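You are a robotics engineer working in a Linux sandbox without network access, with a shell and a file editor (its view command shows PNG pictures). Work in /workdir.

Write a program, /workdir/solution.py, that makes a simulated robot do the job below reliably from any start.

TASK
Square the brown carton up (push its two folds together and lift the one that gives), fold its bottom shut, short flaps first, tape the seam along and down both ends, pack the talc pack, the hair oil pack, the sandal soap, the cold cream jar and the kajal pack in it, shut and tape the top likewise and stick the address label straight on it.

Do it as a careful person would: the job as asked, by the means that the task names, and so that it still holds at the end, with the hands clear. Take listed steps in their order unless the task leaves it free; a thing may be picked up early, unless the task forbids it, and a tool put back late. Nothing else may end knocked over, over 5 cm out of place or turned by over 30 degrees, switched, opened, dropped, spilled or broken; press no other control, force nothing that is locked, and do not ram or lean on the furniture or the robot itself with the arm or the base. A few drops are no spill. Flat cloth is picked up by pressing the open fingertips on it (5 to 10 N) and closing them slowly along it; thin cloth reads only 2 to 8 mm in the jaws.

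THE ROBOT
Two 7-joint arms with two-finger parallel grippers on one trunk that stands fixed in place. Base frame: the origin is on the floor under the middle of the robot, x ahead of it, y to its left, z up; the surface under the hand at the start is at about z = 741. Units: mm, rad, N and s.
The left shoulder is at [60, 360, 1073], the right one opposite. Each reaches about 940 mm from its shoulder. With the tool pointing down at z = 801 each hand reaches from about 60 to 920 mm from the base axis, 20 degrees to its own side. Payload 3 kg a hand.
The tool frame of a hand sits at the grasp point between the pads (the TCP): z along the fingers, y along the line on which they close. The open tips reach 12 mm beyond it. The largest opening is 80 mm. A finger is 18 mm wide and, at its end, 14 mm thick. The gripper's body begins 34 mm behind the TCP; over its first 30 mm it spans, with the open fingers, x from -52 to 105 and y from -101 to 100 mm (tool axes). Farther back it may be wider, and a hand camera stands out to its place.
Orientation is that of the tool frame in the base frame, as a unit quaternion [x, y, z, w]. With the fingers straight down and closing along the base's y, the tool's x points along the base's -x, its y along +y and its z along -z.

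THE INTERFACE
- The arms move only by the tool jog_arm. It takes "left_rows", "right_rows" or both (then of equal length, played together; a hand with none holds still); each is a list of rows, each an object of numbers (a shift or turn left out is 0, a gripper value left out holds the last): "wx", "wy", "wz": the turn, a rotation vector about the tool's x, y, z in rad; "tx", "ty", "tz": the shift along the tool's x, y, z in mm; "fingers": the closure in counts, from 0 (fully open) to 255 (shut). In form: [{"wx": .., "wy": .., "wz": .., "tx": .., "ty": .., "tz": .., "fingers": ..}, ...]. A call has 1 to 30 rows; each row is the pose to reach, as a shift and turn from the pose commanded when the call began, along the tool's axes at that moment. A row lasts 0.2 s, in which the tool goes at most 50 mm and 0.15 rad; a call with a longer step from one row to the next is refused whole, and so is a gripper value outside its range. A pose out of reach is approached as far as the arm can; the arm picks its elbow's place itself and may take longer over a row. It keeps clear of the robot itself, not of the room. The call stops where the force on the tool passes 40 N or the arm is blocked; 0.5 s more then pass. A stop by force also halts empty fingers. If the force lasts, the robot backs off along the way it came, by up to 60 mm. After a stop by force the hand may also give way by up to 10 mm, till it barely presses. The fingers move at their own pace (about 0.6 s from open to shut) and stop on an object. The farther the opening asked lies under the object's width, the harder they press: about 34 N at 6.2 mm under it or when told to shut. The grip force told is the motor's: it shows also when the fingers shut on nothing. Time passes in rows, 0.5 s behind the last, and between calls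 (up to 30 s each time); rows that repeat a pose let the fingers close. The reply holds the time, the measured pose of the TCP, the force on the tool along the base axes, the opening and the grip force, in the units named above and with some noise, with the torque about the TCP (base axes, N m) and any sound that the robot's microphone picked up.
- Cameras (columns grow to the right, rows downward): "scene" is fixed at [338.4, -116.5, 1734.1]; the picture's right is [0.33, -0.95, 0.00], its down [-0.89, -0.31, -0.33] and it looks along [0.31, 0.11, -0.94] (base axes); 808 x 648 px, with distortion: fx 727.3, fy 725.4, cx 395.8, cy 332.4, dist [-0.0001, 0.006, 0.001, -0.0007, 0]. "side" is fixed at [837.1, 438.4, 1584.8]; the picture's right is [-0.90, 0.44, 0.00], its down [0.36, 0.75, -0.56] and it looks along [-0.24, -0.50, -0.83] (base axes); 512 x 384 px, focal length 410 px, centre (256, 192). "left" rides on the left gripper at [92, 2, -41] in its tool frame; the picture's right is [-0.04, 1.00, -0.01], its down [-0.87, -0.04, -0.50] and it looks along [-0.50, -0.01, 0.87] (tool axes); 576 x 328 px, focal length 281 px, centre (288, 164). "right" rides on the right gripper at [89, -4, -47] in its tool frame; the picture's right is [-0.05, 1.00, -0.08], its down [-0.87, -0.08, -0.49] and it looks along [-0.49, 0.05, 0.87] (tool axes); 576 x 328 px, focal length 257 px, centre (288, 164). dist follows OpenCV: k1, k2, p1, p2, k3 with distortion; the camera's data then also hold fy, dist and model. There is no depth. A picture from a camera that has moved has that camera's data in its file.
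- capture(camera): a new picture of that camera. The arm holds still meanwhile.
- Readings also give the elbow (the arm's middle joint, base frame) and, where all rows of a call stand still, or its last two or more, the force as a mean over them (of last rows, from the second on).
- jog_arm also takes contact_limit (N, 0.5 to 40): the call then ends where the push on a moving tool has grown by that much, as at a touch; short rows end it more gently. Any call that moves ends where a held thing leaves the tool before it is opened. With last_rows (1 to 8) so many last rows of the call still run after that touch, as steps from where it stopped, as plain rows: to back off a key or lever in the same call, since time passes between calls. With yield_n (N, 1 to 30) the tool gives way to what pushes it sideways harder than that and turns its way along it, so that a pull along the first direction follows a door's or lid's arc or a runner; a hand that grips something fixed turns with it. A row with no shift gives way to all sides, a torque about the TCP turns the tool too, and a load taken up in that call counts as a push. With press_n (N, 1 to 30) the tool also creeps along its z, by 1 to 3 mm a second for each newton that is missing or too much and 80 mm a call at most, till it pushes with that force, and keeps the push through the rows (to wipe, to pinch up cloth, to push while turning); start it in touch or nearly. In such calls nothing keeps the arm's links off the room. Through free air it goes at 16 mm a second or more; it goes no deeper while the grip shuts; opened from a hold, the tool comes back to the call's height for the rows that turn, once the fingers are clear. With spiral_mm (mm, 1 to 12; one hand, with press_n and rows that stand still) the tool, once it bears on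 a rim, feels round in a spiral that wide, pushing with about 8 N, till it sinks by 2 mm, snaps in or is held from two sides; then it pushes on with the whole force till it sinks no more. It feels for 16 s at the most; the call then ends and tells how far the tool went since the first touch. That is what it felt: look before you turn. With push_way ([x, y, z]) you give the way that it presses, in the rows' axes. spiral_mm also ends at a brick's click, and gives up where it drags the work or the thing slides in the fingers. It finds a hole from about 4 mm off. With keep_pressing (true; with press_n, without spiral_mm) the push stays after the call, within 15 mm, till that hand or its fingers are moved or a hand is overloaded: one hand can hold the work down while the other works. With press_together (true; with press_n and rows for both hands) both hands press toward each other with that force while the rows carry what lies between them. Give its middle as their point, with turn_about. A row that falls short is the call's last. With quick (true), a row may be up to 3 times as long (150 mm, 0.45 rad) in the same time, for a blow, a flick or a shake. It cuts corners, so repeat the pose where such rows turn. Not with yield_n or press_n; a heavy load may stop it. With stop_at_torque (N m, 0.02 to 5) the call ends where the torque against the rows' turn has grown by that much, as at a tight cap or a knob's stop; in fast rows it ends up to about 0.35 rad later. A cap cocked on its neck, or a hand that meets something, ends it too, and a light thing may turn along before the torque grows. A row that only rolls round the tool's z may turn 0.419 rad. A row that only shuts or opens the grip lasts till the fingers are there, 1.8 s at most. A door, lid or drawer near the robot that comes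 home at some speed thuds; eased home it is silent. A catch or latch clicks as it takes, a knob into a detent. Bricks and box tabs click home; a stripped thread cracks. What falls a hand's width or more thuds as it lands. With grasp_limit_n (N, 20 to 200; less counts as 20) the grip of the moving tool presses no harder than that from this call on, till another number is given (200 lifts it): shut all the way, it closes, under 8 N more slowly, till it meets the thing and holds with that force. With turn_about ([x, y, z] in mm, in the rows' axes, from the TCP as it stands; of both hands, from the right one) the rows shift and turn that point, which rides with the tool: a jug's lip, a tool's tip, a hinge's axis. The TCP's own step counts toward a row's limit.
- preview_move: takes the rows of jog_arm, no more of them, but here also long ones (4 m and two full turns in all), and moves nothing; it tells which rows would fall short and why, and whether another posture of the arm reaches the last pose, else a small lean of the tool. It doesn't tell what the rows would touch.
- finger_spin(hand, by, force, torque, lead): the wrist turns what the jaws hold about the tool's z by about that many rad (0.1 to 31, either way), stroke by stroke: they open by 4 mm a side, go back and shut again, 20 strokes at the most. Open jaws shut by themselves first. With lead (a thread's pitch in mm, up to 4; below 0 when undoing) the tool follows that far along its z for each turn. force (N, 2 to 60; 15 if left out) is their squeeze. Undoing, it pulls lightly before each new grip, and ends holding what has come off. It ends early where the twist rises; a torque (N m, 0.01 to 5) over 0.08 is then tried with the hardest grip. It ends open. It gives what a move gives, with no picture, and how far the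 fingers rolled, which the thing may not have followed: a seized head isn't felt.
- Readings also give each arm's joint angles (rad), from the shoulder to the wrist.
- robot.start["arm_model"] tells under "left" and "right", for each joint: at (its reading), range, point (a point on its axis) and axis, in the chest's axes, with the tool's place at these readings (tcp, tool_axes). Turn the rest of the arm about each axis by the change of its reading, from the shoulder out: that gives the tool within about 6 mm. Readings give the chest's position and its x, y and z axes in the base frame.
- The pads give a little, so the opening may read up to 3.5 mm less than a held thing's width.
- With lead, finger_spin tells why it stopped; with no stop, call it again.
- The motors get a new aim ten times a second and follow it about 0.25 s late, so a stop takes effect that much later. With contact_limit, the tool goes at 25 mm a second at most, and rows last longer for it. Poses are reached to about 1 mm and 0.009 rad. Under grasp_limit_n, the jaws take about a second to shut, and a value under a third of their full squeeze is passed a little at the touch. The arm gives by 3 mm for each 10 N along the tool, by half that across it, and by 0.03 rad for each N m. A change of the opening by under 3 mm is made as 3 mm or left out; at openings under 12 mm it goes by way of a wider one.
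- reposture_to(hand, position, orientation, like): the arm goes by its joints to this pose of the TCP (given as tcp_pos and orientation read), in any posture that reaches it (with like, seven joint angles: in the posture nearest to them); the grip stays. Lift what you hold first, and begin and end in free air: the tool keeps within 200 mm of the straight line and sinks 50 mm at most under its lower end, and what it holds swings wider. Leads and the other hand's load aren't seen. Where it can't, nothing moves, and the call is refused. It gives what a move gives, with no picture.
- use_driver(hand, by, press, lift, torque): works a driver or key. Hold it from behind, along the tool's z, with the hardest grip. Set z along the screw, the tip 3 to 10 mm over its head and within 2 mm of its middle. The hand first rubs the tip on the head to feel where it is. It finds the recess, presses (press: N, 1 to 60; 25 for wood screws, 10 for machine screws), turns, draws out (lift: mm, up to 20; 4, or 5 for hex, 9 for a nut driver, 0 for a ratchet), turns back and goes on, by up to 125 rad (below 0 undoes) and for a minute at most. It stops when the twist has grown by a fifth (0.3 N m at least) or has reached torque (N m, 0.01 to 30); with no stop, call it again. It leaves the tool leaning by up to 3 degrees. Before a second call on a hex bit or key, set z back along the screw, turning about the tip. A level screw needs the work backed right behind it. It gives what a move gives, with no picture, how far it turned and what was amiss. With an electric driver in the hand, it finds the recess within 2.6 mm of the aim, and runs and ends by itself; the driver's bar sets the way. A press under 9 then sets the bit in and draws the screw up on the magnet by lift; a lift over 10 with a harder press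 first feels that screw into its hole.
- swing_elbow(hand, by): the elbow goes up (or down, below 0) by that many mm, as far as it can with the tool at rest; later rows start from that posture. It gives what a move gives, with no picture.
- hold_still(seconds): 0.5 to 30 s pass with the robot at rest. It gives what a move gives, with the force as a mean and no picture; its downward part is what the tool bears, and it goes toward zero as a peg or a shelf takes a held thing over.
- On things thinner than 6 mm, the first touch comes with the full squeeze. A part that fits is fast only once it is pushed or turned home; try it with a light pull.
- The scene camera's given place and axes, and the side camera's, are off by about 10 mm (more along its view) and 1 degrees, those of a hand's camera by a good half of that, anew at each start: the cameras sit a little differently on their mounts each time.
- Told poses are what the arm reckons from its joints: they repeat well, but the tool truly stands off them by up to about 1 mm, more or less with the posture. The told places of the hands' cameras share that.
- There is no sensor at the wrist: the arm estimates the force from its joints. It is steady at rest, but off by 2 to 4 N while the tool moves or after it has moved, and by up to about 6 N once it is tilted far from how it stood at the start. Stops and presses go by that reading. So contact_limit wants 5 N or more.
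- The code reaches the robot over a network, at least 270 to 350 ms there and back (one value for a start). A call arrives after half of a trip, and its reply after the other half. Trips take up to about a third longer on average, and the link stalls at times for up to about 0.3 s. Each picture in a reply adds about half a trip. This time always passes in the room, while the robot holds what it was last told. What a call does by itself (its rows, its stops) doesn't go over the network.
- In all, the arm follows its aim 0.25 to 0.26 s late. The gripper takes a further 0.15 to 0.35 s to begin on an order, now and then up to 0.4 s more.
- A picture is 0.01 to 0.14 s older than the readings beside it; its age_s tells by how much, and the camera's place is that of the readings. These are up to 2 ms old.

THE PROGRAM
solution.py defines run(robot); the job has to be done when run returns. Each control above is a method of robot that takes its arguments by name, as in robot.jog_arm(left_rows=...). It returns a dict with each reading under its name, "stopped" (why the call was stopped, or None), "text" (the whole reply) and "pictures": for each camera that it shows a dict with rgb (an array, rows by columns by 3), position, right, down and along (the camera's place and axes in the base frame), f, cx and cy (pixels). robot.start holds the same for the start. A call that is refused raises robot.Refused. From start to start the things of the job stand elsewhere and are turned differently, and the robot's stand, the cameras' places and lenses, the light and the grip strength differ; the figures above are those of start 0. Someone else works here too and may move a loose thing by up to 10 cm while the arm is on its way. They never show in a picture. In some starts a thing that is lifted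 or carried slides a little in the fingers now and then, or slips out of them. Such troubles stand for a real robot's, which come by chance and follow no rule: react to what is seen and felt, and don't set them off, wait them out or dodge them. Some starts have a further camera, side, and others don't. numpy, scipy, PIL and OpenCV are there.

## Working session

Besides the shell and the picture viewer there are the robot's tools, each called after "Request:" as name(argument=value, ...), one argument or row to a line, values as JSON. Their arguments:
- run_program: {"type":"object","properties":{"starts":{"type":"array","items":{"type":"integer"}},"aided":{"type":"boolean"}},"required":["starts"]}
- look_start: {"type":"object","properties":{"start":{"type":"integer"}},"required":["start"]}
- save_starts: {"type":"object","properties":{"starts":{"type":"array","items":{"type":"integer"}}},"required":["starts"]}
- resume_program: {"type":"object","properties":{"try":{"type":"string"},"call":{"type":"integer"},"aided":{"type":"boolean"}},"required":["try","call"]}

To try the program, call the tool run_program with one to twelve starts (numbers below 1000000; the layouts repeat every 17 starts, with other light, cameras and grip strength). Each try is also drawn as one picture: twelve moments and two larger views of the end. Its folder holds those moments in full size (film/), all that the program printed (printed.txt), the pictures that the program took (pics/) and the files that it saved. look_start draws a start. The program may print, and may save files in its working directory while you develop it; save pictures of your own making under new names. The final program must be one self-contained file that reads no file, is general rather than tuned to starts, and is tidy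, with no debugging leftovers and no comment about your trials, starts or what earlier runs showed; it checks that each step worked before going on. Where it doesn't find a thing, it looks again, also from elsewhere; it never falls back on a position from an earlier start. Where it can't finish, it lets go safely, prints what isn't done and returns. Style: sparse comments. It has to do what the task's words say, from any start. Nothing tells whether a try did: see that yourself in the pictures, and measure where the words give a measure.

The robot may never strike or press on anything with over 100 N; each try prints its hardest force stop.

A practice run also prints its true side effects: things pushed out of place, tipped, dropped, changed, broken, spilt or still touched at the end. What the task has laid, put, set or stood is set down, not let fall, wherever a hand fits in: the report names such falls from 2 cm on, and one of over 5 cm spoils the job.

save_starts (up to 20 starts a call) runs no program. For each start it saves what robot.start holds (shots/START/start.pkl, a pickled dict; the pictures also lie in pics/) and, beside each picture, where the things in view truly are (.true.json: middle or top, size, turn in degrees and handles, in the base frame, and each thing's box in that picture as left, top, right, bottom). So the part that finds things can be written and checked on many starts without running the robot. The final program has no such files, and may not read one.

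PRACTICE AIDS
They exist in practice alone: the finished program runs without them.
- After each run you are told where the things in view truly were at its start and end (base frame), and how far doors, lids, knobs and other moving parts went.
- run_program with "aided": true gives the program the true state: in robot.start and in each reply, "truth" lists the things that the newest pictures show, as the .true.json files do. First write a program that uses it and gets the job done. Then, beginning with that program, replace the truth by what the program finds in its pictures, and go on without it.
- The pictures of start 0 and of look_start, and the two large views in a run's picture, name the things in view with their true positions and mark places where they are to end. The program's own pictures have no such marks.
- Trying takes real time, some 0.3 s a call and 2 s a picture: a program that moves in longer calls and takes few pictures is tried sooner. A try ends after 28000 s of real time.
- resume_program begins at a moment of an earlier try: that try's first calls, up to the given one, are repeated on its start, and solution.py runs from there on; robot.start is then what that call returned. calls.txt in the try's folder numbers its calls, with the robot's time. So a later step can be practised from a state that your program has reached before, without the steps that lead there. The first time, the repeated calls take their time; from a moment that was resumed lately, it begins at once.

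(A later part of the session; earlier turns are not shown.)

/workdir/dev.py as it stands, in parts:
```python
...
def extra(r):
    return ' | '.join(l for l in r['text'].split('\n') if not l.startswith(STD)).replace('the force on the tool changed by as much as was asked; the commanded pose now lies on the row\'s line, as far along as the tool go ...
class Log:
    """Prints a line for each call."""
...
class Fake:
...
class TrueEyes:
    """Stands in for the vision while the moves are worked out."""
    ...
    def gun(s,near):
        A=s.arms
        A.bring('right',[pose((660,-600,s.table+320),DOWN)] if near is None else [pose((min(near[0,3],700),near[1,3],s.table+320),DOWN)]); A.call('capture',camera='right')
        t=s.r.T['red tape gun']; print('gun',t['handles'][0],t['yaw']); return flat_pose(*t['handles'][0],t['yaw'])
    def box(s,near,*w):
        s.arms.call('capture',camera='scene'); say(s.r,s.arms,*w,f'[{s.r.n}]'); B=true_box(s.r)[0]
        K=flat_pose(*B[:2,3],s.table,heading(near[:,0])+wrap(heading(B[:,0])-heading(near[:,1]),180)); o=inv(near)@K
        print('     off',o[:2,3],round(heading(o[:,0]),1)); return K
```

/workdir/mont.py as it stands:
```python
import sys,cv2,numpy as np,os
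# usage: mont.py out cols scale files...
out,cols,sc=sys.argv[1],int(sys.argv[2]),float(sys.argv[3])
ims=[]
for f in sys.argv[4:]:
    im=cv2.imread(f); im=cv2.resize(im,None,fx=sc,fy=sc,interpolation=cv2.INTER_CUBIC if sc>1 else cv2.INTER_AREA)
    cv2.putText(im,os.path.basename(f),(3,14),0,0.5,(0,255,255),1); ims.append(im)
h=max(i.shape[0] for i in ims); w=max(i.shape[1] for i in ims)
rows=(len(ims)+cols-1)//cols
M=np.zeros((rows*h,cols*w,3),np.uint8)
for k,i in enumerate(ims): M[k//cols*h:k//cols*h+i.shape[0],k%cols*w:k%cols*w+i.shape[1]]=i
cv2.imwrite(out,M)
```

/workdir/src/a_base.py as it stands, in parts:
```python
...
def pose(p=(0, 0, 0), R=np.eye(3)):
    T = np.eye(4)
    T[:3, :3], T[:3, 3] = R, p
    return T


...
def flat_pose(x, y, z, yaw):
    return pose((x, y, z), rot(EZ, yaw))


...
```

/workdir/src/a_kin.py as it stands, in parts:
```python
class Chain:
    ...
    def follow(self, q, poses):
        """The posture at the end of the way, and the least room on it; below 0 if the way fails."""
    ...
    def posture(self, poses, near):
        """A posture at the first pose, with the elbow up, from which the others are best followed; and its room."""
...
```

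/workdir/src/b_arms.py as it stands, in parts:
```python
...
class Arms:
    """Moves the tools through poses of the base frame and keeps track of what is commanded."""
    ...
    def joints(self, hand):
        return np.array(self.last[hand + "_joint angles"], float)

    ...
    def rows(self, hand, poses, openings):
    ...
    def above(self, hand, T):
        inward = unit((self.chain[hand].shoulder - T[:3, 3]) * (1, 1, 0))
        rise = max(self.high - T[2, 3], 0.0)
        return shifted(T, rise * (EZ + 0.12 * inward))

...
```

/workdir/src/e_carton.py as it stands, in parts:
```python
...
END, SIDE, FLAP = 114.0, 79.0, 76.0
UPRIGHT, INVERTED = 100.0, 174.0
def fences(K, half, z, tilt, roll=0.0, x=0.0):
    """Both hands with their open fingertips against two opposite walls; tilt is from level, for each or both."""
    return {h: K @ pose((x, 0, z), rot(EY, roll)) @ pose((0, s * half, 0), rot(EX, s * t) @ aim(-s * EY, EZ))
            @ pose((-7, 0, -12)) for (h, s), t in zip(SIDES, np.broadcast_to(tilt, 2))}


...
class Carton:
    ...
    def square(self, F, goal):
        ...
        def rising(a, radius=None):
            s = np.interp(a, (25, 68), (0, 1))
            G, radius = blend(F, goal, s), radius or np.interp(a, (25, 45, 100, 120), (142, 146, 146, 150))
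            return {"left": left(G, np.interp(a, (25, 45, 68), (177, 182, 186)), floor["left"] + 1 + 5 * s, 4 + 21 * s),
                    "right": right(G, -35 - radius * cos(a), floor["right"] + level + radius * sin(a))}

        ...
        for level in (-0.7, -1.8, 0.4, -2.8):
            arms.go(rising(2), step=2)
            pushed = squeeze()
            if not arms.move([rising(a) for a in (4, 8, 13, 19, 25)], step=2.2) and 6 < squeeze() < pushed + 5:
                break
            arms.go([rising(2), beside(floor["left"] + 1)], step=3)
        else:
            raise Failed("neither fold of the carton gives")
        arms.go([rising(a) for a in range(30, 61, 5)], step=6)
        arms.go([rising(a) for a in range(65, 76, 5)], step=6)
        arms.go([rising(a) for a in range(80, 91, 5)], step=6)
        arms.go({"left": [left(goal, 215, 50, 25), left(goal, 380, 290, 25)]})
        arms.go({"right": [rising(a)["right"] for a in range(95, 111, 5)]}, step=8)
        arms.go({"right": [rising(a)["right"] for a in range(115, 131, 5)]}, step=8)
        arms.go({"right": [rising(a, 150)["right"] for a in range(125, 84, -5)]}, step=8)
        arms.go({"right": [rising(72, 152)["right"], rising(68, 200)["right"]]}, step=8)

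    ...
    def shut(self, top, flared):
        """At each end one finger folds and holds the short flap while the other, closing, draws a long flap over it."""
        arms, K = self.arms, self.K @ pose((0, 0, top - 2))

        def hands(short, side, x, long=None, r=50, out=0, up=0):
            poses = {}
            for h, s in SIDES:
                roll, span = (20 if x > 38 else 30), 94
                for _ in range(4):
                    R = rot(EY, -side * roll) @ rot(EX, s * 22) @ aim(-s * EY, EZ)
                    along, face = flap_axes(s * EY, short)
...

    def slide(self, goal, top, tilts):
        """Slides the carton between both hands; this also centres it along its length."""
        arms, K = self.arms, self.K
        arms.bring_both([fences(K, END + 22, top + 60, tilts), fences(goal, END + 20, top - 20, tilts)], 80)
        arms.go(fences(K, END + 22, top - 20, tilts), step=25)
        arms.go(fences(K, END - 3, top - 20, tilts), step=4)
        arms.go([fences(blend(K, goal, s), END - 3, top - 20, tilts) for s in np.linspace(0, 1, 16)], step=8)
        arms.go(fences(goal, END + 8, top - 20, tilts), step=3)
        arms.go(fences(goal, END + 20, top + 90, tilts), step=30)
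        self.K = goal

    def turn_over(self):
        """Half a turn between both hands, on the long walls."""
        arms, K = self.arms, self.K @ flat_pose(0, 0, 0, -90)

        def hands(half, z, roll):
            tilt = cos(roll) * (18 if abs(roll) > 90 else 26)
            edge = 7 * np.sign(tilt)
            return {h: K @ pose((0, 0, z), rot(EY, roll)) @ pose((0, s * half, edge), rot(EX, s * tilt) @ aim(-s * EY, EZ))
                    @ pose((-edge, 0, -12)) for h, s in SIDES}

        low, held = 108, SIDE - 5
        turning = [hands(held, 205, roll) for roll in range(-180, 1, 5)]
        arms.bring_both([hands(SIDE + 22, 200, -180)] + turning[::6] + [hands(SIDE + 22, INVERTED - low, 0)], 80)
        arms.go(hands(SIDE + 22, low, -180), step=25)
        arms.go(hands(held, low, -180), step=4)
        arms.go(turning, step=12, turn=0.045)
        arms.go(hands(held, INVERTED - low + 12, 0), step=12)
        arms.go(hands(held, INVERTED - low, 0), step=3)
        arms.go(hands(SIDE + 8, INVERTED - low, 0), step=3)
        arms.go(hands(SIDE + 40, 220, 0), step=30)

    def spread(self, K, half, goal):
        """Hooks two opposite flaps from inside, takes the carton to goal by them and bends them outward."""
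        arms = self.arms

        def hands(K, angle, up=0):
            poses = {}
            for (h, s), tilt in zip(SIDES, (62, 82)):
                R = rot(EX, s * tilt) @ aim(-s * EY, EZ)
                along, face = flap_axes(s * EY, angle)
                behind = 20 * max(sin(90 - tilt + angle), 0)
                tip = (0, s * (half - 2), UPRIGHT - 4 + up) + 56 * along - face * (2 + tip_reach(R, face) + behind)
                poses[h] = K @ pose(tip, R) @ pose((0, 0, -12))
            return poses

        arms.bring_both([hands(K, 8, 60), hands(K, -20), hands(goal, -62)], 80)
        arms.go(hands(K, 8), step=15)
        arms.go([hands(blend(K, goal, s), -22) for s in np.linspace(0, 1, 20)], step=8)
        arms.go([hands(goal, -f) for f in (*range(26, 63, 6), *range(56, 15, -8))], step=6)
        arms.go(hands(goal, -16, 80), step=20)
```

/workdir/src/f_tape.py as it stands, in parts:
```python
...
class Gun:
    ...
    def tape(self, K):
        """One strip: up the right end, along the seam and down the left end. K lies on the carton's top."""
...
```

Request:
resume_program(
  try="041_start13",
  call=31,
  aided=true,
)

```text
start 13: the program ran to its end; ended at 241 s after 58 calls; force stops 0; side effects: none; picture: runs/047_start13/film.png
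truly, at the start (base frame, mm): brown carton middle [754.0, -189.0, 735.0], turned -78.0 degrees; talc pack middle [846.0, -1.0, 747.0], turned -8.0 degrees; brown carton inside top [713.0, -198.0, 811.0], turned -78.0 degrees; hair oil pack middle [584.0, 14.0, 750.0], turned 125.0 degrees; sandal soap middle [597.0, 115.0, 746.0], turned 62.0 degrees; cold cream jar middle [683.0, 210.0, 751.0], turned -65.0 degrees; kajal pack middle [746.0, -17.0, 742.0], turned -84.0 degrees; address label middle [827.0, 122.0, 808.0], turned -84.0 degrees; brown carton front bottom flap middle [670.0, -207.0, 735.0], turned to 0.0 degrees (shut 90.0, open 0.0); brown carton left bottom flap middle [666.0, -172.0, 741.0], turned to 0.0 degrees (shut 90.0, open 0.0); brown carton back bottom flap middle [701.0, -353.0, 744.0], turned to 0.0 degrees (shut 90.0, open 0.0); brown carton right bottom flap middle [712.0, -387.0, 737.0], turned to -0.0 degrees (shut 90.0, open 0.0); label feeder middle [853.0, 125.0, 770.0], turned -84.0 degrees; brown carton left wall middle [747.0, -155.0, 741.0], turned to 2.0 degrees (shut 90.0, open 0.0); brown carton back wall middle [785.0, -336.0, 744.0], turned to 178.0 degrees (shut 90.0, open 0.0); brown carton left top flap middle [828.0, -138.0, 741.0], turned to 0.0 degrees (shut 90.0, open 0.0)
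truly, at the end (base frame, mm): brown carton middle [589.0, -297.0, 857.0], turned -83.0 degrees; talc pack middle [846.0, -1.0, 747.0], turned -8.0 degrees; brown carton inside top [665.0, -288.0, 899.0], turned -83.0 degrees; hair oil pack middle [584.0, 14.0, 750.0], turned 125.0 degrees; sandal soap middle [597.0, 115.0, 746.0], turned 62.0 degrees; cold cream jar middle [683.0, 210.0, 751.0], turned -65.0 degrees; kajal pack middle [746.0, -17.0, 742.0], turned -84.0 degrees; address label middle [827.0, 122.0, 808.0], turned -84.0 degrees; brown carton left bottom flap middle [655.0, -216.0, 903.0], turned to 87.5 degrees (shut 90.0, open 0.0); brown carton right bottom flap middle [675.0, -362.0, 903.0], turned to 87.5 degrees (shut 90.0, open 0.0); brown carton left wall middle [651.0, -178.0, 857.0], turned to 89.0 degrees (shut 90.0, open 0.0); brown carton right wall middle [679.0, -400.0, 857.0], turned to 89.0 degrees (shut 90.0, open 0.0); brown carton front bottom flap middle [617.0, -294.0, 931.0], turned to 47.3 degrees (shut 90.0, open 0.0); brown carton back bottom flap middle [714.0, -284.0, 931.0], turned to 47.5 degrees (shut 90.0, open 0.0); brown carton back wall middle [741.0, -280.0, 857.0], turned to 91.0 degrees (shut 90.0, open 0.0); brown carton left top flap middle [651.0, -178.0, 774.0], turned to -0.0 degrees (shut 90.0, open 0.0)
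truly, parts that move: brown carton front bottom flap turns from 90 (shut) to 0 (open) degrees: 0 at the start, 0 to 90.7 on the way, 47.3 at the end; brown carton left bottom flap turns from 90 (shut) to 0 (open) degrees: 0 at the start, 0 to 103.5 on the way, 87.5 at the end; brown carton back bottom flap turns from 90 (shut) to 0 (open) degrees: 0 at the start, -0.1 to 90.7 on the way, 47.5 at the end; brown carton right bottom flap turns from 90 (shut) to 0 (open) degrees: -0 at the start, -0 to 104.7 on the way, 87.5 at the end; brown carton left wall turns from 90 (shut) to 0 (open) degrees: 2 at the start, 2 to 131.9 on the way, 89 at the end; brown carton back wall turns from 90 (shut) to 0 (open) degrees: 178 at the start, 48.1 to 178 on the way, 91 at the end; brown carton left top flap turns from 90 (shut) to 0 (open) degrees: 0 at the start, 0 to 0 on the way, -0 at the end; brown carton back top flap turns from 90 (shut) to 0 (open) degrees: 0 at the start, 0 to 0.2 on the way, 0.2 at the end
[12] L 8 273 14 F 0 15 1 | R 1 -66 86 F 2 -14 6 | a=26 5 85 36 yaw89 xz-0 zz0  
[13] L 1 214 15 F -0 8 -0 | R -0 -70 150 F 1 -5 4 | a=60 2 52 70 yaw90 xz2 zz-0  
[14] L 0 201 15 F 1 7 1 | R 1 -49 166 F 2 -5 6 | a=75 2 56 79 yaw90 xz2 zz-0  
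[15] L 0 201 15 F 1 8 1 | R 1 -12 172 F 1 -4 6 | a=100 2 62 81 yaw90 xz2 zz0  
[16] L -2 393 297 F -0 0 -0 | R 1 -9 172 F 2 -2 7 | a=99 1 62 78 yaw91 xz-0 zz-0  
[17] L -2 393 296 F -0 0 -0 | R -0 42 161 F 1 -3 3 | a=115 0 94 72 yaw90 xz-0 zz0  
[18] L -2 393 296 F -1 0 -1 | R -1 88 137 F 0 -2 4 | a=132 0 122 60 yaw90 xz-0 zz0  
[19] L -2 393 296 F -1 0 0 | R -0 -23 172 F 1 -0 4 | a=87 0 68 79 yaw90 xz0 zz0  
[20] L -1 393 296 F -1 0 0 | R -1 -84 207 F 1 -1 2 | a=75 0 52 76 yaw90 xz-0 zz0  
[21] L -3 275 317 F 0 -0 -1 | R -0 -204 207 F 1 -1 2 | a=75 0 -68 76 yaw90 xz-0 zz0  
[22] L -11 99 318 F -1 1 3 | R -0 -204 207 F -0 -1 2 | a=75 0 -68 76 yaw90 xz-0 zz-0  
[23] L -11 99 318 F -1 -1 3 | R -13 -200 318 F 1 -1 0 | a=75 0 -68 76 yaw90 xz-0 zz-0  
[24] L -11 99 318 F -2 1 3 | R -15 -222 318 F -1 -1 3 | a=75 0 -68 76 yaw90 xz-0 zz-0  
[25] L -2 87 197 F -1 -0 3 | R -1 -228 196 F -0 -2 4 | a=75 0 -68 76 yaw90 xz-0 zz-0  
[26] L -2 82 102 F -2 0 3 | R -1 -222 102 F 1 -1 5 | a=75 0 -68 76 yaw90 xz-0 zz-0  
[27] L -1 57 103 F -3 12 6 | R -1 -198 104 F 2 -10 8 | a=88 1 -69 79 yaw91 xz0 zz-0  
[28] L -1 57 175 F -2 8 1 | R -2 -197 176 F -1 -10 3 | a=90 1 -70 151 yaw90 xz0 zz-0  
[29] L 13 94 175 F -3 9 2 | R 11 -160 175 F 0 -10 4 | a=91 -5 -33 156 yaw90 xz0 zz-49  
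[30] L 24 127 176 F -1 8 2 | R 22 -127 176 F 0 -11 3 | a=91 -2 -0 173 yaw89 xz0 zz-90  
[31] L 23 127 126 F -2 8 6 | R 22 -128 127 F -1 -11 9 | a=91 -2 -1 124 yaw89 xz-0 zz-90  
[32] L 22 167 147 F -3 -1 3 | R 23 -168 146 F 1 -3 4 | a=91 -2 -0 124 yaw89 xz-0 zz-90  
stands [33] L [-2.9 -1.1  3.4] R [ 1.2 -3.1  3.6] a=91 [ 663 -290  857] yaw97 xz-0 zz-90 
     off [-2.1 -0.2] -0.8
shut [58] L [-2.3 -0.9  2.8] R [ 0.4 -3.2  3.9] a=89 [ 665 -289  857] yaw97 xz-0 zz-90 bb48 fb47 lb88 rb88
     off [2.3 1.3] 0.1
```

```bash
cd /workdir
python3 - <<'EOF'
p='/workdir/src/e_carton.py'; s=open(p).read()
s=s.replace('''        arms.go([rising(a) for a in range(30, 61, 5)], step=6)
        arms.go([rising(a) for a in range(65, 76, 5)], step=6)
        arms.go([rising(a) for a in range(80, 91, 5)], step=6)
''','''        arms.go([rising(a) for a in range(30, 91, 5)], step=6)
''').replace('''        arms.go({"right": [rising(a)["right"] for a in range(95, 111, 5)]}, step=8)
        arms.go({"right": [rising(a)["right"] for a in range(115, 131, 5)]}, step=8)
''','''        arms.go({"right": [rising(a)["right"] for a in range(95, 131, 5)]}, step=8)
''')
open(p,'w').write(s)
EOF
tail -2 runs/047_start13/calls.txt
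cat > solution.py <<'EOF'
import sys; sys.path.insert(0,'/workdir')
from dev import *
def run(robot):
    robot = Log(robot, 2); A = Arms(robot); E=TrueEyes(A); E.table=733; C=Carton(A,E); G=Gun(A,E)
    W=flat_pose(665,-290,E.table,8); robot.frame=W
    C.K=E.box(W)
    goal=W@flat_pose(0,0,0,26)
    ways=[fences(C.K, END + 22, 174 + 60, 55), fences(goal, END + 20, 174 - 20, 55), fences(goal, END + 20, 174 +90, 55)]
    for h in HANDS:
        ch=A.chain[h]; w=[x[h] for x in ways]
        print(h,np.round(A.joints(h),2).tolist(),ch.low,ch.high)
        print(' follow',*ch.follow(A.joints(h),w)); print(' posture',*ch.posture(w,A.joints(h)))
        r=robot.preview_move(**{h+'_rows':A.rows(h,w,[None]*9)}); print(r['text'],list(r.keys()))
    w=[fences(W@flat_pose(0,0,0,a), END + 20, 174 - 20, 55)['left'] for a in (0,20,40,60,80,100)]
    r=robot.preview_move(left_rows=A.rows('left',w,[None]*9)); print(r['text'])
EOF
```

```text
88 240.6 s jog_arm
89 241.1 s capture
```

Request:
resume_program(
  try="047_start13",
  call=89,
  aided=true,
)

```text
start 13: the program ran to its end; ended at 243 s after 4 calls; force stops 0; side effects: none; picture: runs/048_start13/film.png
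truly, at the start (base frame, mm): brown carton middle [754.0, -189.0, 735.0], turned -78.0 degrees; talc pack middle [846.0, -1.0, 747.0], turned -8.0 degrees; brown carton inside top [713.0, -198.0, 811.0], turned -78.0 degrees; hair oil pack middle [584.0, 14.0, 750.0], turned 125.0 degrees; sandal soap middle [597.0, 115.0, 746.0], turned 62.0 degrees; cold cream jar middle [683.0, 210.0, 751.0], turned -65.0 degrees; kajal pack middle [746.0, -17.0, 742.0], turned -84.0 degrees; address label middle [827.0, 122.0, 808.0], turned -84.0 degrees; brown carton front bottom flap middle [670.0, -207.0, 735.0], turned to 0.0 degrees (shut 90.0, open 0.0); brown carton left bottom flap middle [666.0, -172.0, 741.0], turned to 0.0 degrees (shut 90.0, open 0.0); brown carton back bottom flap middle [701.0, -353.0, 744.0], turned to 0.0 degrees (shut 90.0, open 0.0); brown carton right bottom flap middle [712.0, -387.0, 737.0], turned to -0.0 degrees (shut 90.0, open 0.0); label feeder middle [853.0, 125.0, 770.0], turned -84.0 degrees; brown carton left wall middle [747.0, -155.0, 741.0], turned to 2.0 degrees (shut 90.0, open 0.0); brown carton back wall middle [785.0, -336.0, 744.0], turned to 178.0 degrees (shut 90.0, open 0.0); brown carton left top flap middle [828.0, -138.0, 741.0], turned to 0.0 degrees (shut 90.0, open 0.0)
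truly, at the end (base frame, mm): brown carton middle [589.0, -297.0, 857.0], turned -83.0 degrees; talc pack middle [846.0, -1.0, 747.0], turned -8.0 degrees; brown carton inside top [665.0, -288.0, 899.0], turned -83.0 degrees; hair oil pack middle [584.0, 14.0, 750.0], turned 125.0 degrees; sandal soap middle [597.0, 115.0, 746.0], turned 62.0 degrees; cold cream jar middle [683.0, 210.0, 751.0], turned -65.0 degrees; kajal pack middle [746.0, -17.0, 742.0], turned -84.0 degrees; address label middle [827.0, 122.0, 808.0], turned -84.0 degrees; brown carton left bottom flap middle [655.0, -216.0, 903.0], turned to 87.5 degrees (shut 90.0, open 0.0); brown carton right bottom flap middle [675.0, -362.0, 903.0], turned to 87.5 degrees (shut 90.0, open 0.0); brown carton left wall middle [651.0, -178.0, 857.0], turned to 89.0 degrees (shut 90.0, open 0.0); brown carton right wall middle [679.0, -400.0, 857.0], turned to 89.0 degrees (shut 90.0, open 0.0); brown carton front bottom flap middle [617.0, -294.0, 931.0], turned to 47.3 degrees (shut 90.0, open 0.0); brown carton back bottom flap middle [714.0, -284.0, 931.0], turned to 47.5 degrees (shut 90.0, open 0.0); brown carton back wall middle [741.0, -280.0, 857.0], turned to 91.0 degrees (shut 90.0, open 0.0); brown carton left top flap middle [651.0, -178.0, 774.0], turned to -0.0 degrees (shut 90.0, open 0.0)
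truly, parts that move: brown carton front bottom flap turns from 90 (shut) to 0 (open) degrees: 0 at the start, 0 to 90.7 on the way, 47.3 at the end; brown carton left bottom flap turns from 90 (shut) to 0 (open) degrees: 0 at the start, 0 to 103.5 on the way, 87.5 at the end; brown carton back bottom flap turns from 90 (shut) to 0 (open) degrees: 0 at the start, -0.1 to 90.7 on the way, 47.5 at the end; brown carton right bottom flap turns from 90 (shut) to 0 (open) degrees: -0 at the start, -0 to 87.5 on the way, 87.5 at the end; brown carton left wall turns from 90 (shut) to 0 (open) degrees: 2 at the start, 2 to 131.9 on the way, 89 at the end; brown carton back wall turns from 90 (shut) to 0 (open) degrees: 178 at the start, 48.1 to 178 on the way, 91 at the end; brown carton left top flap turns from 90 (shut) to 0 (open) degrees: 0 at the start, 0 to 0 on the way, -0 at the end; brown carton back top flap turns from 90 (shut) to 0 (open) degrees: 0 at the start, -3.3 to 5.5 on the way, 0.4 at the end
[1] L [-2.4 -1.   2.8] R [ 0.6 -3.3  4. ] a=89 [ 665 -289  857] yaw97 xz-0 zz-90 bb48 fb47 lb88 rb88
     off [0.2 1.1] -0.7
left [-0.03, 0.73, 0.81, 1.69, 1.31, 0.44, 1.0] [-2.9 -1.7 -2.9  0.6 -2.9 -0.6 -3.6] [2.9 1.7 2.9 3.  2.9 3.1 2.1]
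 follow [ 1.8  1.  -1.3  1.7  1.6  0.8  2.1] -5.817975827463196
 posture [-0.2  1.1  1.2  1.6 -0.8  0.7 -3.6] 0.06773394038898228
left hand would fall short: row 3 (row 3: joint 7 at its end (1 is at the shoulder); short by 35.0 mm and 0.0 rad; another posture of the arm reaches the last pose) ['stopped', 'text', 'left hand would fall short', 'truth', 'pictures']
right [-0.36, 0.7, -0.09, 1.42, 0.98, 1.82, 0.82] [-2.9 -1.7 -2.9  0.6 -2.9 -0.6 -3.6] [2.9 1.7 2.9 3.  2.9 3.1 2.1]
 follow [-0.1  0.9 -0.1  0.9  0.5  1.8  0.7] 0.3629050670627917
 posture [-0.4  0.5  0.1  1.7  0.5  1.3  1. ] 0.37728589229578857
every row is in reach ['stopped', 'text', 'every row is in reach', 'truth', 'pictures']
left hand would fall short: row 3, 4, 5, 6 (row 3: joint 7 at its end (1 is at the shoulder); short by 25.0 mm and 0.175 rad; no clear posture reaches the last pose from here; it does with the tool turned by [-0.175, -0.454, -0.209] rad about the base axes)
```

View /workdir/v/all.png

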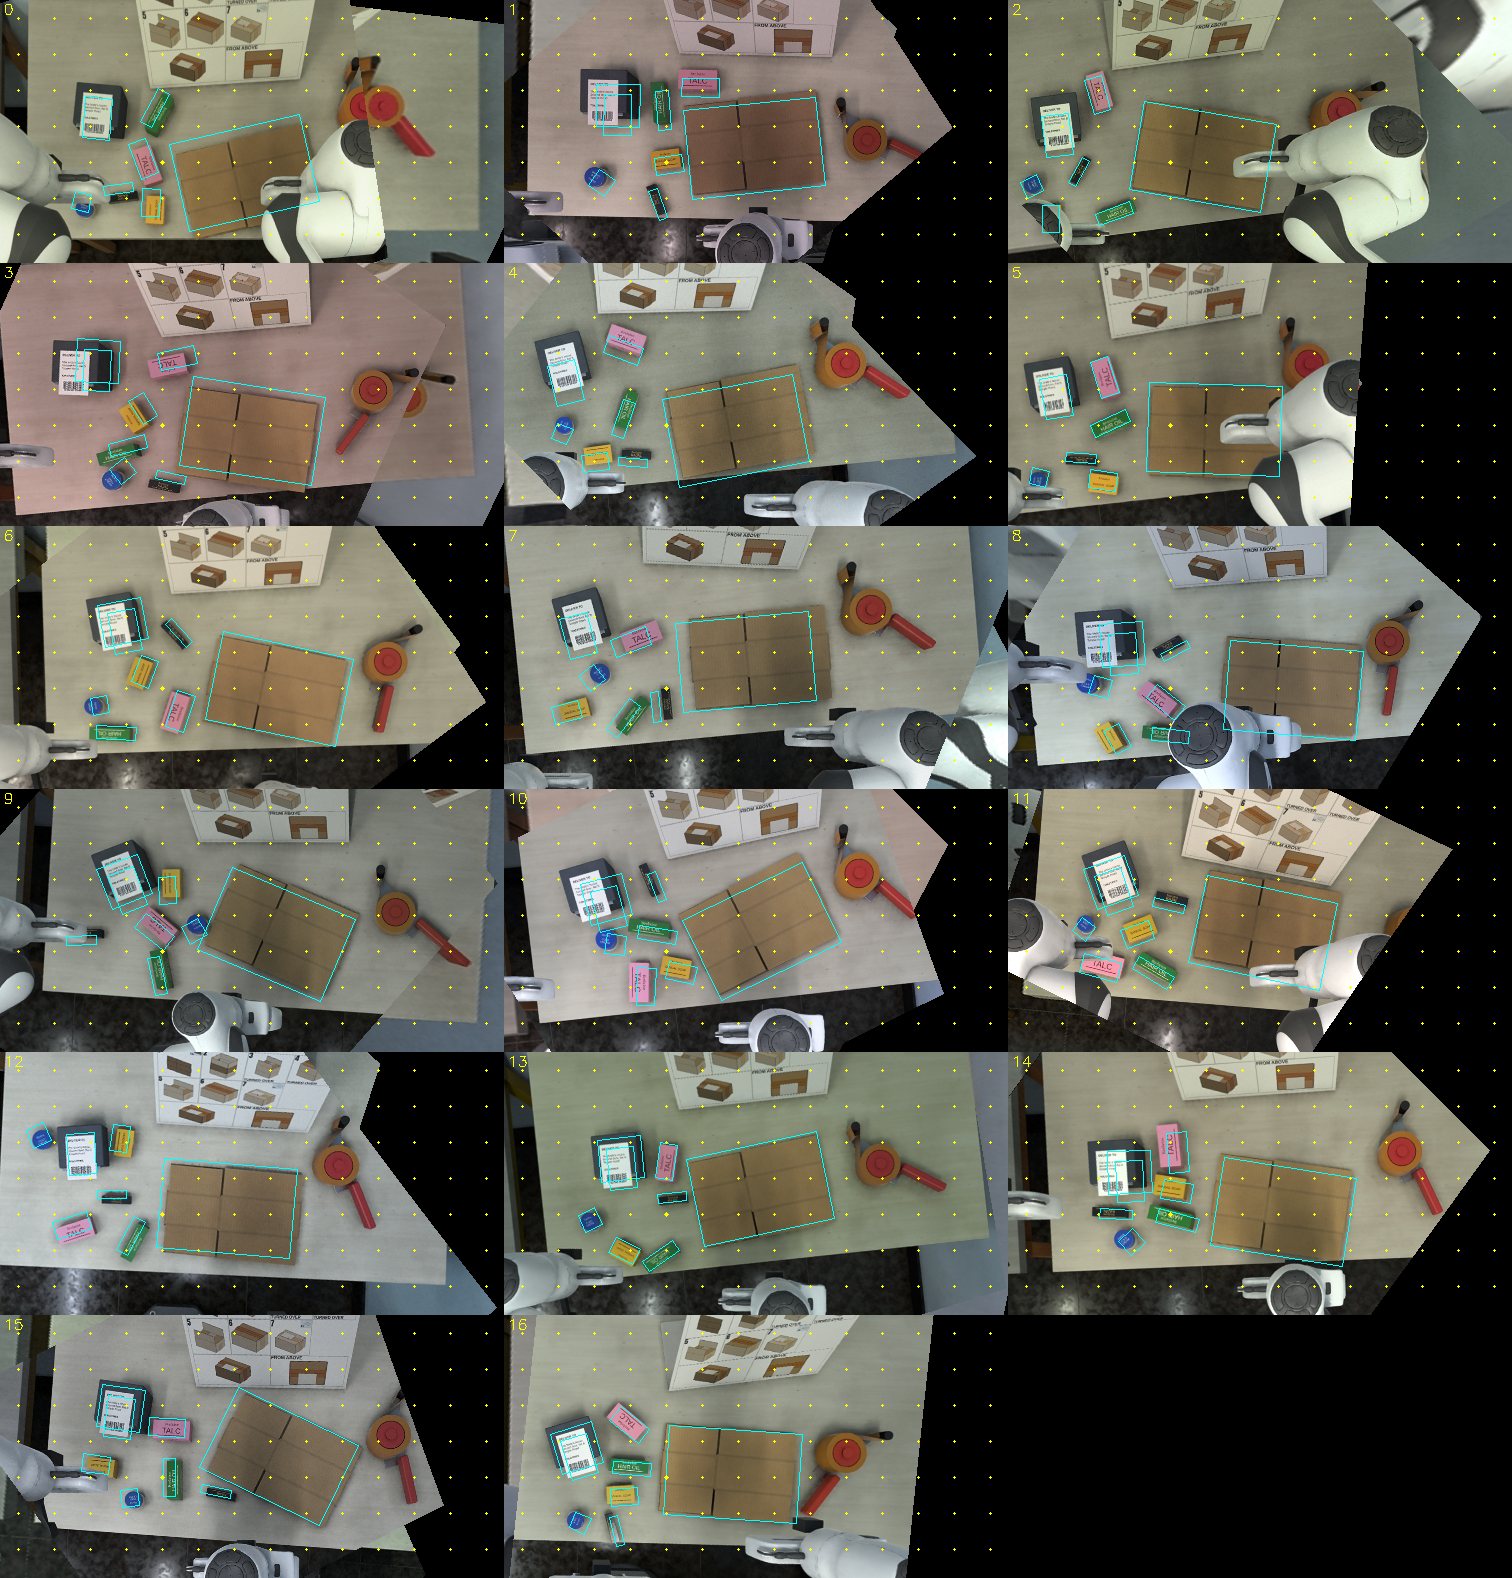

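```bash
cd /workdir && cat >> dev.py <<'EOF'

def rooms(make, hands=HANDS, Ws=((635,-280,748),(680,-280,730)), w=8):
    A=Arms(Fake(0)); o=[]
    for h in hands:
        for W in Ws:
            way=make(flat_pose(*W,w)); way=[x[h] if isinstance(x,dict) else x for x in way]
            q,r=A.chain[h].posture([A.above(h,way[0])]+way,A.joints(h)); o.append(f'{h[0]}{r:.2f}(q7 {q[6]:.1f})')
    return ' '.join(o)
EOF
cat > /tmp/t1.py <<'EOF'
import sys; sys.path.insert(0,'/workdir')
from dev import *
for t in (22,30,40,55,65):
    print('slide',t,rooms(lambda W:[fences(W,END+22,234,t),fences(W,END,80,t),fences(W@flat_pose(0,0,0,26),END+20,80,t),fences(W@flat_pose(0,0,0,26),END+20,260,t)]))
def hands(K,half, z, roll):
    tilt = cos(roll) * (18 if abs(roll) > 90 else 26)
    edge = 7 * np.sign(tilt)
    return {h: K @ pose((0, 0, z), rot(EY, roll)) @ pose((0, s * half, edge), rot(EX, s * tilt) @ aim(-s * EY, EZ)) @ pose((-edge, 0, -12)) for h, s in SIDES}
for sg in (-1,1):
  for w in (8,34):
    print('turn',sg,w,rooms(lambda W:[hands(W,END+22,108,sg*180)]+[hands(W,END,205,sg*r) for r in range(180,-1,-30)]+[hands(W,END+22,66,0)],w=w))
    print(' rev',sg,w,rooms(lambda W:[hands(W,END+22,100,0)]+[hands(W,END,205,sg*r) for r in range(0,181,30)]+[hands(W,END+22,80,sg*180)],w=w))
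EOF
time python3 /tmp/t1.py
```

```text
slide 22 l0.03(q7 1.0) l0.12(q7 1.1) r-17.89(q7 0.9) r-54.49(q7 0.9)
slide 30 l0.15(q7 1.2) l0.25(q7 1.3) r-2.87(q7 1.2) r-39.28(q7 0.9)
slide 40 l0.45(q7 1.5) l0.51(q7 1.5) r0.35(q7 1.0) r-19.05(q7 0.9)
slide 55 l0.09(q7 -3.6) l0.00(q7 2.0) r0.64(q7 1.0) r0.22(q7 1.0)
slide 65 l0.07(q7 -3.6) l0.05(q7 -3.6) r0.81(q7 1.0) r0.51(q7 1.1)
turn -1 8 l0.59(q7 -2.2) l0.63(q7 -2.2) r0.75(q7 -2.3) r0.55(q7 -2.2)
 rev -1 8 l0.55(q7 1.1) l0.66(q7 1.2) r0.68(q7 0.8) r0.50(q7 0.9)
turn -1 34 l-6.38(q7 -2.8) l-18.86(q7 1.7) r-3.09(q7 -1.9) r-9.00(q7 0.1)
 rev -1 34 l-5.98(q7 -3.2) l-6.90(q7 -2.8) r-8.96(q7 1.0) r-9.00(q7 0.1)
turn 1 8 l-2.54(q7 -0.8) l-26.88(q7 -2.2) r-21.30(q7 -2.3) r-34.63(q7 -2.2)
 rev 1 8 l-1.68(q7 -3.6) l-7.55(q7 -3.6) r-43.45(q7 0.9) r-3.03(q7 0.9)
turn 1 34 l-21.46(q7 1.7) l-16.18(q7 -2.7) r-3.09(q7 -1.9) r-9.00(q7 0.1)
 rev 1 34 l-5.98(q7 -3.2) l-6.90(q7 -2.8) r-8.96(q7 1.0) r-9.00(q7 0.1)
real	0m5.858s
user	0m5.949s
sys	0m0.055s
```

```bash
cd /workdir
python3 - <<'EOF'
p='/workdir/src/e_carton.py'; s=open(p).read()
s=s.replace('''    def slide(self, goal, top, tilts):
        """Slides the carton between both hands; this also centres it along its length."""
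        arms, K = self.arms, self.K
''','''    def slide(self, goal, top):
        """Slides the carton between both hands; this also centres it along its length."""
        arms, K, tilts = self.arms, self.K, (40, 65)
''')
s=s.replace('''        """Half a turn between both hands, on the long walls."""
        arms, K = self.arms, self.K @ flat_pose(0, 0, 0, -90)''','''        arms, K = self.arms, self.K''')
a=s.index('        low, held = 108'); b=s.index('    def spread')
s=s[:a]+s[a:b].replace('SIDE ','END ')+s[b:]
open(p,'w').write(s)
EOF
cat > solution.py <<'EOF'
import sys; sys.path.insert(0,'/workdir')
from dev import *
def run(robot):
    robot = Log(robot, 2); A = Arms(robot); E=TrueEyes(A); E.table=733; C=Carton(A,E); G=Gun(A,E)
    W=flat_pose(665,-290,E.table,8); robot.frame=W
    C.K=E.box(W); G.G=flat_pose(W[0,3]+50,W[1,3]-410,E.table+29,5)
    try:
        C.slide(W@flat_pose(0,0,0,26),INVERTED); C.K=E.box(C.K,'slid')
        G.tape(C.K@pose((0,0,INVERTED))); E.box(C.K,'taped')
    except Failed as e: print('FAILED',robot.n,e,extra(A.last))
EOF
```

```text
(no output)
```

Request:
resume_program(
  try="047_start13",
  call=89,
  aided=true,
)

```text
start 13: the program crashed; ended at 271 s after 16 calls; force stops 0; side effects: none; picture: runs/049_start13/film.png
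truly, at the start (base frame, mm): brown carton middle [754.0, -189.0, 735.0], turned -78.0 degrees; talc pack middle [846.0, -1.0, 747.0], turned -8.0 degrees; brown carton inside top [713.0, -198.0, 811.0], turned -78.0 degrees; hair oil pack middle [584.0, 14.0, 750.0], turned 125.0 degrees; sandal soap middle [597.0, 115.0, 746.0], turned 62.0 degrees; cold cream jar middle [683.0, 210.0, 751.0], turned -65.0 degrees; kajal pack middle [746.0, -17.0, 742.0], turned -84.0 degrees; address label middle [827.0, 122.0, 808.0], turned -84.0 degrees; brown carton front bottom flap middle [670.0, -207.0, 735.0], turned to 0.0 degrees (shut 90.0, open 0.0); brown carton left bottom flap middle [666.0, -172.0, 741.0], turned to 0.0 degrees (shut 90.0, open 0.0); brown carton back bottom flap middle [701.0, -353.0, 744.0], turned to 0.0 degrees (shut 90.0, open 0.0); brown carton right bottom flap middle [712.0, -387.0, 737.0], turned to -0.0 degrees (shut 90.0, open 0.0); label feeder middle [853.0, 125.0, 770.0], turned -84.0 degrees; brown carton left wall middle [747.0, -155.0, 741.0], turned to 2.0 degrees (shut 90.0, open 0.0); brown carton back wall middle [785.0, -336.0, 744.0], turned to 178.0 degrees (shut 90.0, open 0.0); brown carton left top flap middle [828.0, -138.0, 741.0], turned to 0.0 degrees (shut 90.0, open 0.0)
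truly, at the end (base frame, mm): brown carton middle [618.0, -321.0, 857.0], turned -56.0 degrees; talc pack middle [846.0, -1.0, 747.0], turned -8.0 degrees; brown carton inside top [681.0, -278.0, 899.0], turned -56.0 degrees; hair oil pack middle [584.0, 14.0, 750.0], turned 125.0 degrees; sandal soap middle [597.0, 115.0, 746.0], turned 62.0 degrees; cold cream jar middle [683.0, 210.0, 751.0], turned -65.0 degrees; kajal pack middle [746.0, -17.0, 742.0], turned -84.0 degrees; address label middle [827.0, 122.0, 808.0], turned -84.0 degrees; brown carton left bottom flap middle [640.0, -217.0, 903.0], turned to 86.6 degrees (shut 90.0, open 0.0); brown carton left wall middle [619.0, -185.0, 857.0], turned to 89.9 degrees (shut 90.0, open 0.0); brown carton front bottom flap middle [641.0, -306.0, 931.0], turned to 46.6 degrees (shut 90.0, open 0.0); brown carton back bottom flap middle [722.0, -251.0, 931.0], turned to 46.6 degrees (shut 90.0, open 0.0); brown carton back wall middle [745.0, -235.0, 857.0], turned to 90.1 degrees (shut 90.0, open 0.0); brown carton left top flap middle [619.0, -185.0, 774.0], turned to -0.0 degrees (shut 90.0, open 0.0); brown carton right bottom flap middle [723.0, -339.0, 903.0], turned to 86.6 degrees (shut 90.0, open 0.0); brown carton back top flap middle [745.0, -235.0, 771.0], turned to 0.4 degrees (shut 90.0, open 0.0)
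truly, parts that move: brown carton front bottom flap turns from 90 (shut) to 0 (open) degrees: 0 at the start, 0 to 47.3 on the way, 46.6 at the end; brown carton left bottom flap turns from 90 (shut) to 0 (open) degrees: 0 at the start, 0 to 87.5 on the way, 86.6 at the end; brown carton back bottom flap turns from 90 (shut) to 0 (open) degrees: 0 at the start, 0 to 47.5 on the way, 46.6 at the end; brown carton right bottom flap turns from 90 (shut) to 0 (open) degrees: -0 at the start, -0 to 87.5 on the way, 86.6 at the end; brown carton left wall turns from 90 (shut) to 0 (open) degrees: 2 at the start, 2 to 89.9 on the way, 89.9 at the end; brown carton back wall turns from 90 (shut) to 0 (open) degrees: 178 at the start, 90.1 to 178 on the way, 90.1 at the end; brown carton left top flap turns from 90 (shut) to 0 (open) degrees: 0 at the start, 0 to 0 on the way, -0 at the end; brown carton right wall turns from 90 (shut) to 0 (open) degrees: 89 at the start, 89 to 89.9 on the way, 89.9 at the end
[1] L [-2.4 -1.   2.8] R [ 0.6 -3.3  4. ] a=89 [ 665 -289  857] yaw97 xz-0 zz-90 bb48 fb47 lb88 rb88
     off [0.2 1.1] -0.7
slid [13] L [-0.6 -1.1  0.7] R [ 0.2 -3.   2.8] a=90 [ 682 -278  857] yaw124 xz-0 zz-90 bb47 fb47 lb87 rb87
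     off [20.4  0.7] 0.0
Traceback (most recent call last):
  File "solution.py", line 9, in run
    G.tape(C.K@pose((0,0,INVERTED))); E.box(C.K,'taped')
    ~~~~~~^^^^^^^^^^^^^^^^^^^^^^^^^^
  File "/workdir/src/f_tape.py", line 73, in tape
    self.take(TAPING_GRIP, [])
    ~~~~~~~~~^^^^^^^^^^^^^^^^^
  File "/workdir/src/f_tape.py", line 18, in take
    self.G = G = self.eyes.gun(self.G)
                 ~~~~~~~~~~~~~^^^^^^^^
  File "/workdir/dev.py", line 144, in gun
    t=s.r.T['red tape gun']; print('gun',t['handles'][0],t['yaw']); return flat_pose(*t['handles'][0],t['yaw'])
      ~~~~~^^^^^^^^^^^^^^^^
KeyError: 'red tape gun'
```

```bash
cd /workdir && ls runs/049_start13/pics | tail -5; tail -17 runs/049_start13/calls.txt | tr '\n' ';'; python3 mont.py v/m.png 2 1 $(ls runs/049_start13/pics/*.png | tail -2)
```

```text
122_scene.png
135_scene.json
135_scene.png
138_right.json
138_right.png
89 241.1 s capture;90 241.6 s capture;91 243.3 s jog_arm;92 245.8 s reposture_to;93 247.8 s jog_arm;94 249.1 s jog_arm;95 251.2 s jog_arm;96 253.5 s jog_arm;97 255.9 s jog_arm;98 258.2 s jog_arm;99 262.3 s jog_arm;100 263.9 s jog_arm;101 265.7 s jog_arm;102 266.1 s capture;103 267.6 s jog_arm;104 270.1 s jog_arm;105 270.4 s capture;
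```

View /workdir/v/m.png

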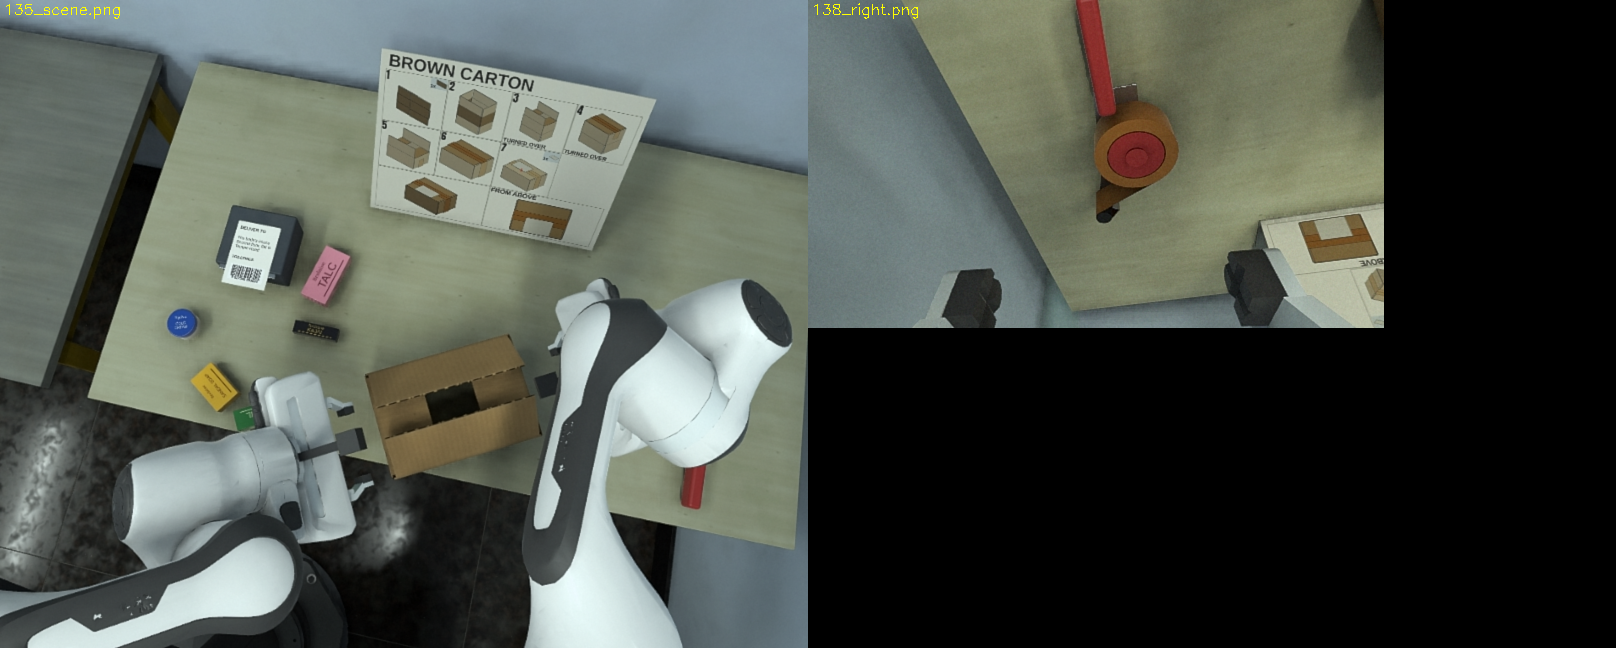

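```bash
cd /workdir && sed -i 's/(40, 65)/(40, 58)/' src/e_carton.py && python3 - <<'EOF'
p='/workdir/dev.py'; s=open(p).read()
s=s.replace("min(near[0,3],700)","min(near[0,3]-70,700)")
s=s.replace("        t=s.r.T['red tape gun']; print","        if 'red tape gun' not in s.r.seen: print('gun not seen',s.r.seen); return near\n        t=s.r.T['red tape gun']; print")
open(p,'w').write(s)
EOF
sed -i 's/robot.frame=W$/robot.frame=W; robot.trace=(6,12)/' solution.py
```

```text
(no output)
```

Request:
resume_program(
  try="047_start13",
  call=89,
  aided=true,
)

```text
start 13: the program ran to its end; ended at 301 s after 26 calls; force stops 0; side effects: parcel back bottom is still touched; parcel front bottom is still touched; parcel gun is still touched; picture: runs/050_start13/film.png
truly, at the start (base frame, mm): brown carton middle [754.0, -189.0, 735.0], turned -78.0 degrees; talc pack middle [846.0, -1.0, 747.0], turned -8.0 degrees; brown carton inside top [713.0, -198.0, 811.0], turned -78.0 degrees; hair oil pack middle [584.0, 14.0, 750.0], turned 125.0 degrees; sandal soap middle [597.0, 115.0, 746.0], turned 62.0 degrees; cold cream jar middle [683.0, 210.0, 751.0], turned -65.0 degrees; kajal pack middle [746.0, -17.0, 742.0], turned -84.0 degrees; address label middle [827.0, 122.0, 808.0], turned -84.0 degrees; brown carton front bottom flap middle [670.0, -207.0, 735.0], turned to 0.0 degrees (shut 90.0, open 0.0); brown carton left bottom flap middle [666.0, -172.0, 741.0], turned to 0.0 degrees (shut 90.0, open 0.0); brown carton back bottom flap middle [701.0, -353.0, 744.0], turned to 0.0 degrees (shut 90.0, open 0.0); brown carton right bottom flap middle [712.0, -387.0, 737.0], turned to -0.0 degrees (shut 90.0, open 0.0);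 label feeder middle [853.0, 125.0, 770.0], turned -84.0 degrees; brown carton left wall middle [747.0, -155.0, 741.0], turned to 2.0 degrees (shut 90.0, open 0.0); brown carton back wall middle [785.0, -336.0, 744.0], turned to 178.0 degrees (shut 90.0, open 0.0); brown carton left top flap middle [828.0, -138.0, 741.0], turned to 0.0 degrees (shut 90.0, open 0.0)
truly, at the end (base frame, mm): brown carton middle [623.0, -318.0, 857.0], turned -56.0 degrees; talc pack middle [846.0, -1.0, 747.0], turned -8.0 degrees; brown carton inside top [686.0, -275.0, 899.0], turned -56.0 degrees; hair oil pack middle [584.0, 14.0, 750.0], turned 125.0 degrees; sandal soap middle [597.0, 115.0, 746.0], turned 62.0 degrees; cold cream jar middle [683.0, 210.0, 751.0], turned -65.0 degrees; kajal pack middle [746.0, -17.0, 742.0], turned -84.0 degrees; address label middle [827.0, 122.0, 808.0], turned -84.0 degrees; brown carton left bottom flap middle [645.0, -214.0, 901.0], turned to 90.0 degrees (shut 90.0, open 0.0); brown carton left wall middle [624.0, -182.0, 857.0], turned to 89.9 degrees (shut 90.0, open 0.0); brown carton back bottom flap middle [718.0, -253.0, 905.0], turned to 90.3 degrees (shut 90.0, open 0.0); brown carton front bottom flap middle [654.0, -297.0, 905.0], turned to 90.3 degrees (shut 90.0, open 0.0); brown carton back wall middle [750.0, -232.0, 857.0], turned to 90.1 degrees (shut 90.0, open 0.0); red tape gun middle [777.0, -659.0, 1046.0], turned 5.0 degrees; brown carton right bottom flap middle [727.0, -336.0, 901.0], turned to 90.0 degrees (shut 90.0, open 0.0); brown carton left top flap middle [624.0, -182.0, 774.0], turned to -0.0 degrees (shut 90.0, open 0.0)
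truly, parts that move: brown carton front bottom flap turns from 90 (shut) to 0 (open) degrees: 0 at the start, 0 to 90.3 on the way, 90.3 at the end; brown carton left bottom flap turns from 90 (shut) to 0 (open) degrees: 0 at the start, 0 to 90 on the way, 90 at the end; brown carton back bottom flap turns from 90 (shut) to 0 (open) degrees: 0 at the start, 0 to 90.3 on the way, 90.3 at the end; brown carton right bottom flap turns from 90 (shut) to 0 (open) degrees: -0 at the start, -0 to 90 on the way, 90 at the end; brown carton left wall turns from 90 (shut) to 0 (open) degrees: 2 at the start, 2 to 89.9 on the way, 89.9 at the end; brown carton back wall turns from 90 (shut) to 0 (open) degrees: 178 at the start, 90.1 to 178 on the way, 90.1 at the end; brown carton left top flap turns from 90 (shut) to 0 (open) degrees: 0 at the start, 0 to 0 on the way, -0 at the end; brown carton right wall turns from 90 (shut) to 0 (open) degrees: 89 at the start, 89 to 89.9 on the way, 89.9 at the end
[1] L [-2.4 -1.   2.8] R [ 0.6 -3.3  4. ] a=89 [ 665 -289  857] yaw97 xz-0 zz-90 bb48 fb47 lb88 rb88
     off [0.2 1.1] -0.7
[6] L -4 158 318 F 0 1 1 | R -11 -145 318 F 1 -2 3 | a=89 0 1 124 yaw89 xz0 zz-90 bb48 fb47 lb88 rb88 
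[7] L 2 151 236 F -1 1 2 | R -2 -148 240 F 0 -2 3 | a=89 0 1 124 yaw89 xz-0 zz-90 bb48 fb47 lb88 rb88 
[8] L 2 151 156 F -1 1 2 | R -2 -148 161 F 1 -1 2 | a=89 0 1 124 yaw89 xz-0 zz-90 bb48 fb47 lb88 rb88 
[9] L 4 130 156 F -2 7 0 | R -2 -126 161 F -0 -10 3 | a=90 1 1 124 yaw89 xz-0 zz-90 bb47 fb47 lb87 rb87 
[10] L -54 116 157 F -3 9 1 | R 54 -116 162 F 5 -10 3 | a=90 23 11 124 yaw116 xz-0 zz-90 bb47 fb47 lb87 rb87 
[11] L -60 122 156 F 1 -0 1 | R 58 -121 160 F 0 -2 1 | a=90 23 12 124 yaw116 xz0 zz-90 bb47 fb47 lb87 rb87 
[12] L -66 133 266 F 0 0 2 | R 63 -132 271 F -0 -1 2 | a=90 23 12 124 yaw116 xz-0 zz-90 bb47 fb47 lb87 rb87 
slid [13] L [0.4 0.3 2. ] R [-0.2 -1.5  2.5] a=90 [ 686 -275  857] yaw124 xz-0 zz-90 bb47 fb47 lb87 rb87
     off [26.2  0.4] -0.0
gun not seen ['brown carton', 'talc pack', 'brown carton inside', 'hair oil pack', 'sandal soap', 'cold cream jar', 'kajal pack', 'address label', 'brown carton left bottom flap', 'brown carton left wall', 'brown carton front bottom flap', 'brown carton back bottom flap', 'brown carton left top flap', 'brown carton back wall', 'brown carton right bottom flap', 'brown carton front top flap']
FAILED 26 the right hand can't reach [ 872. -558. 1130.]
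```

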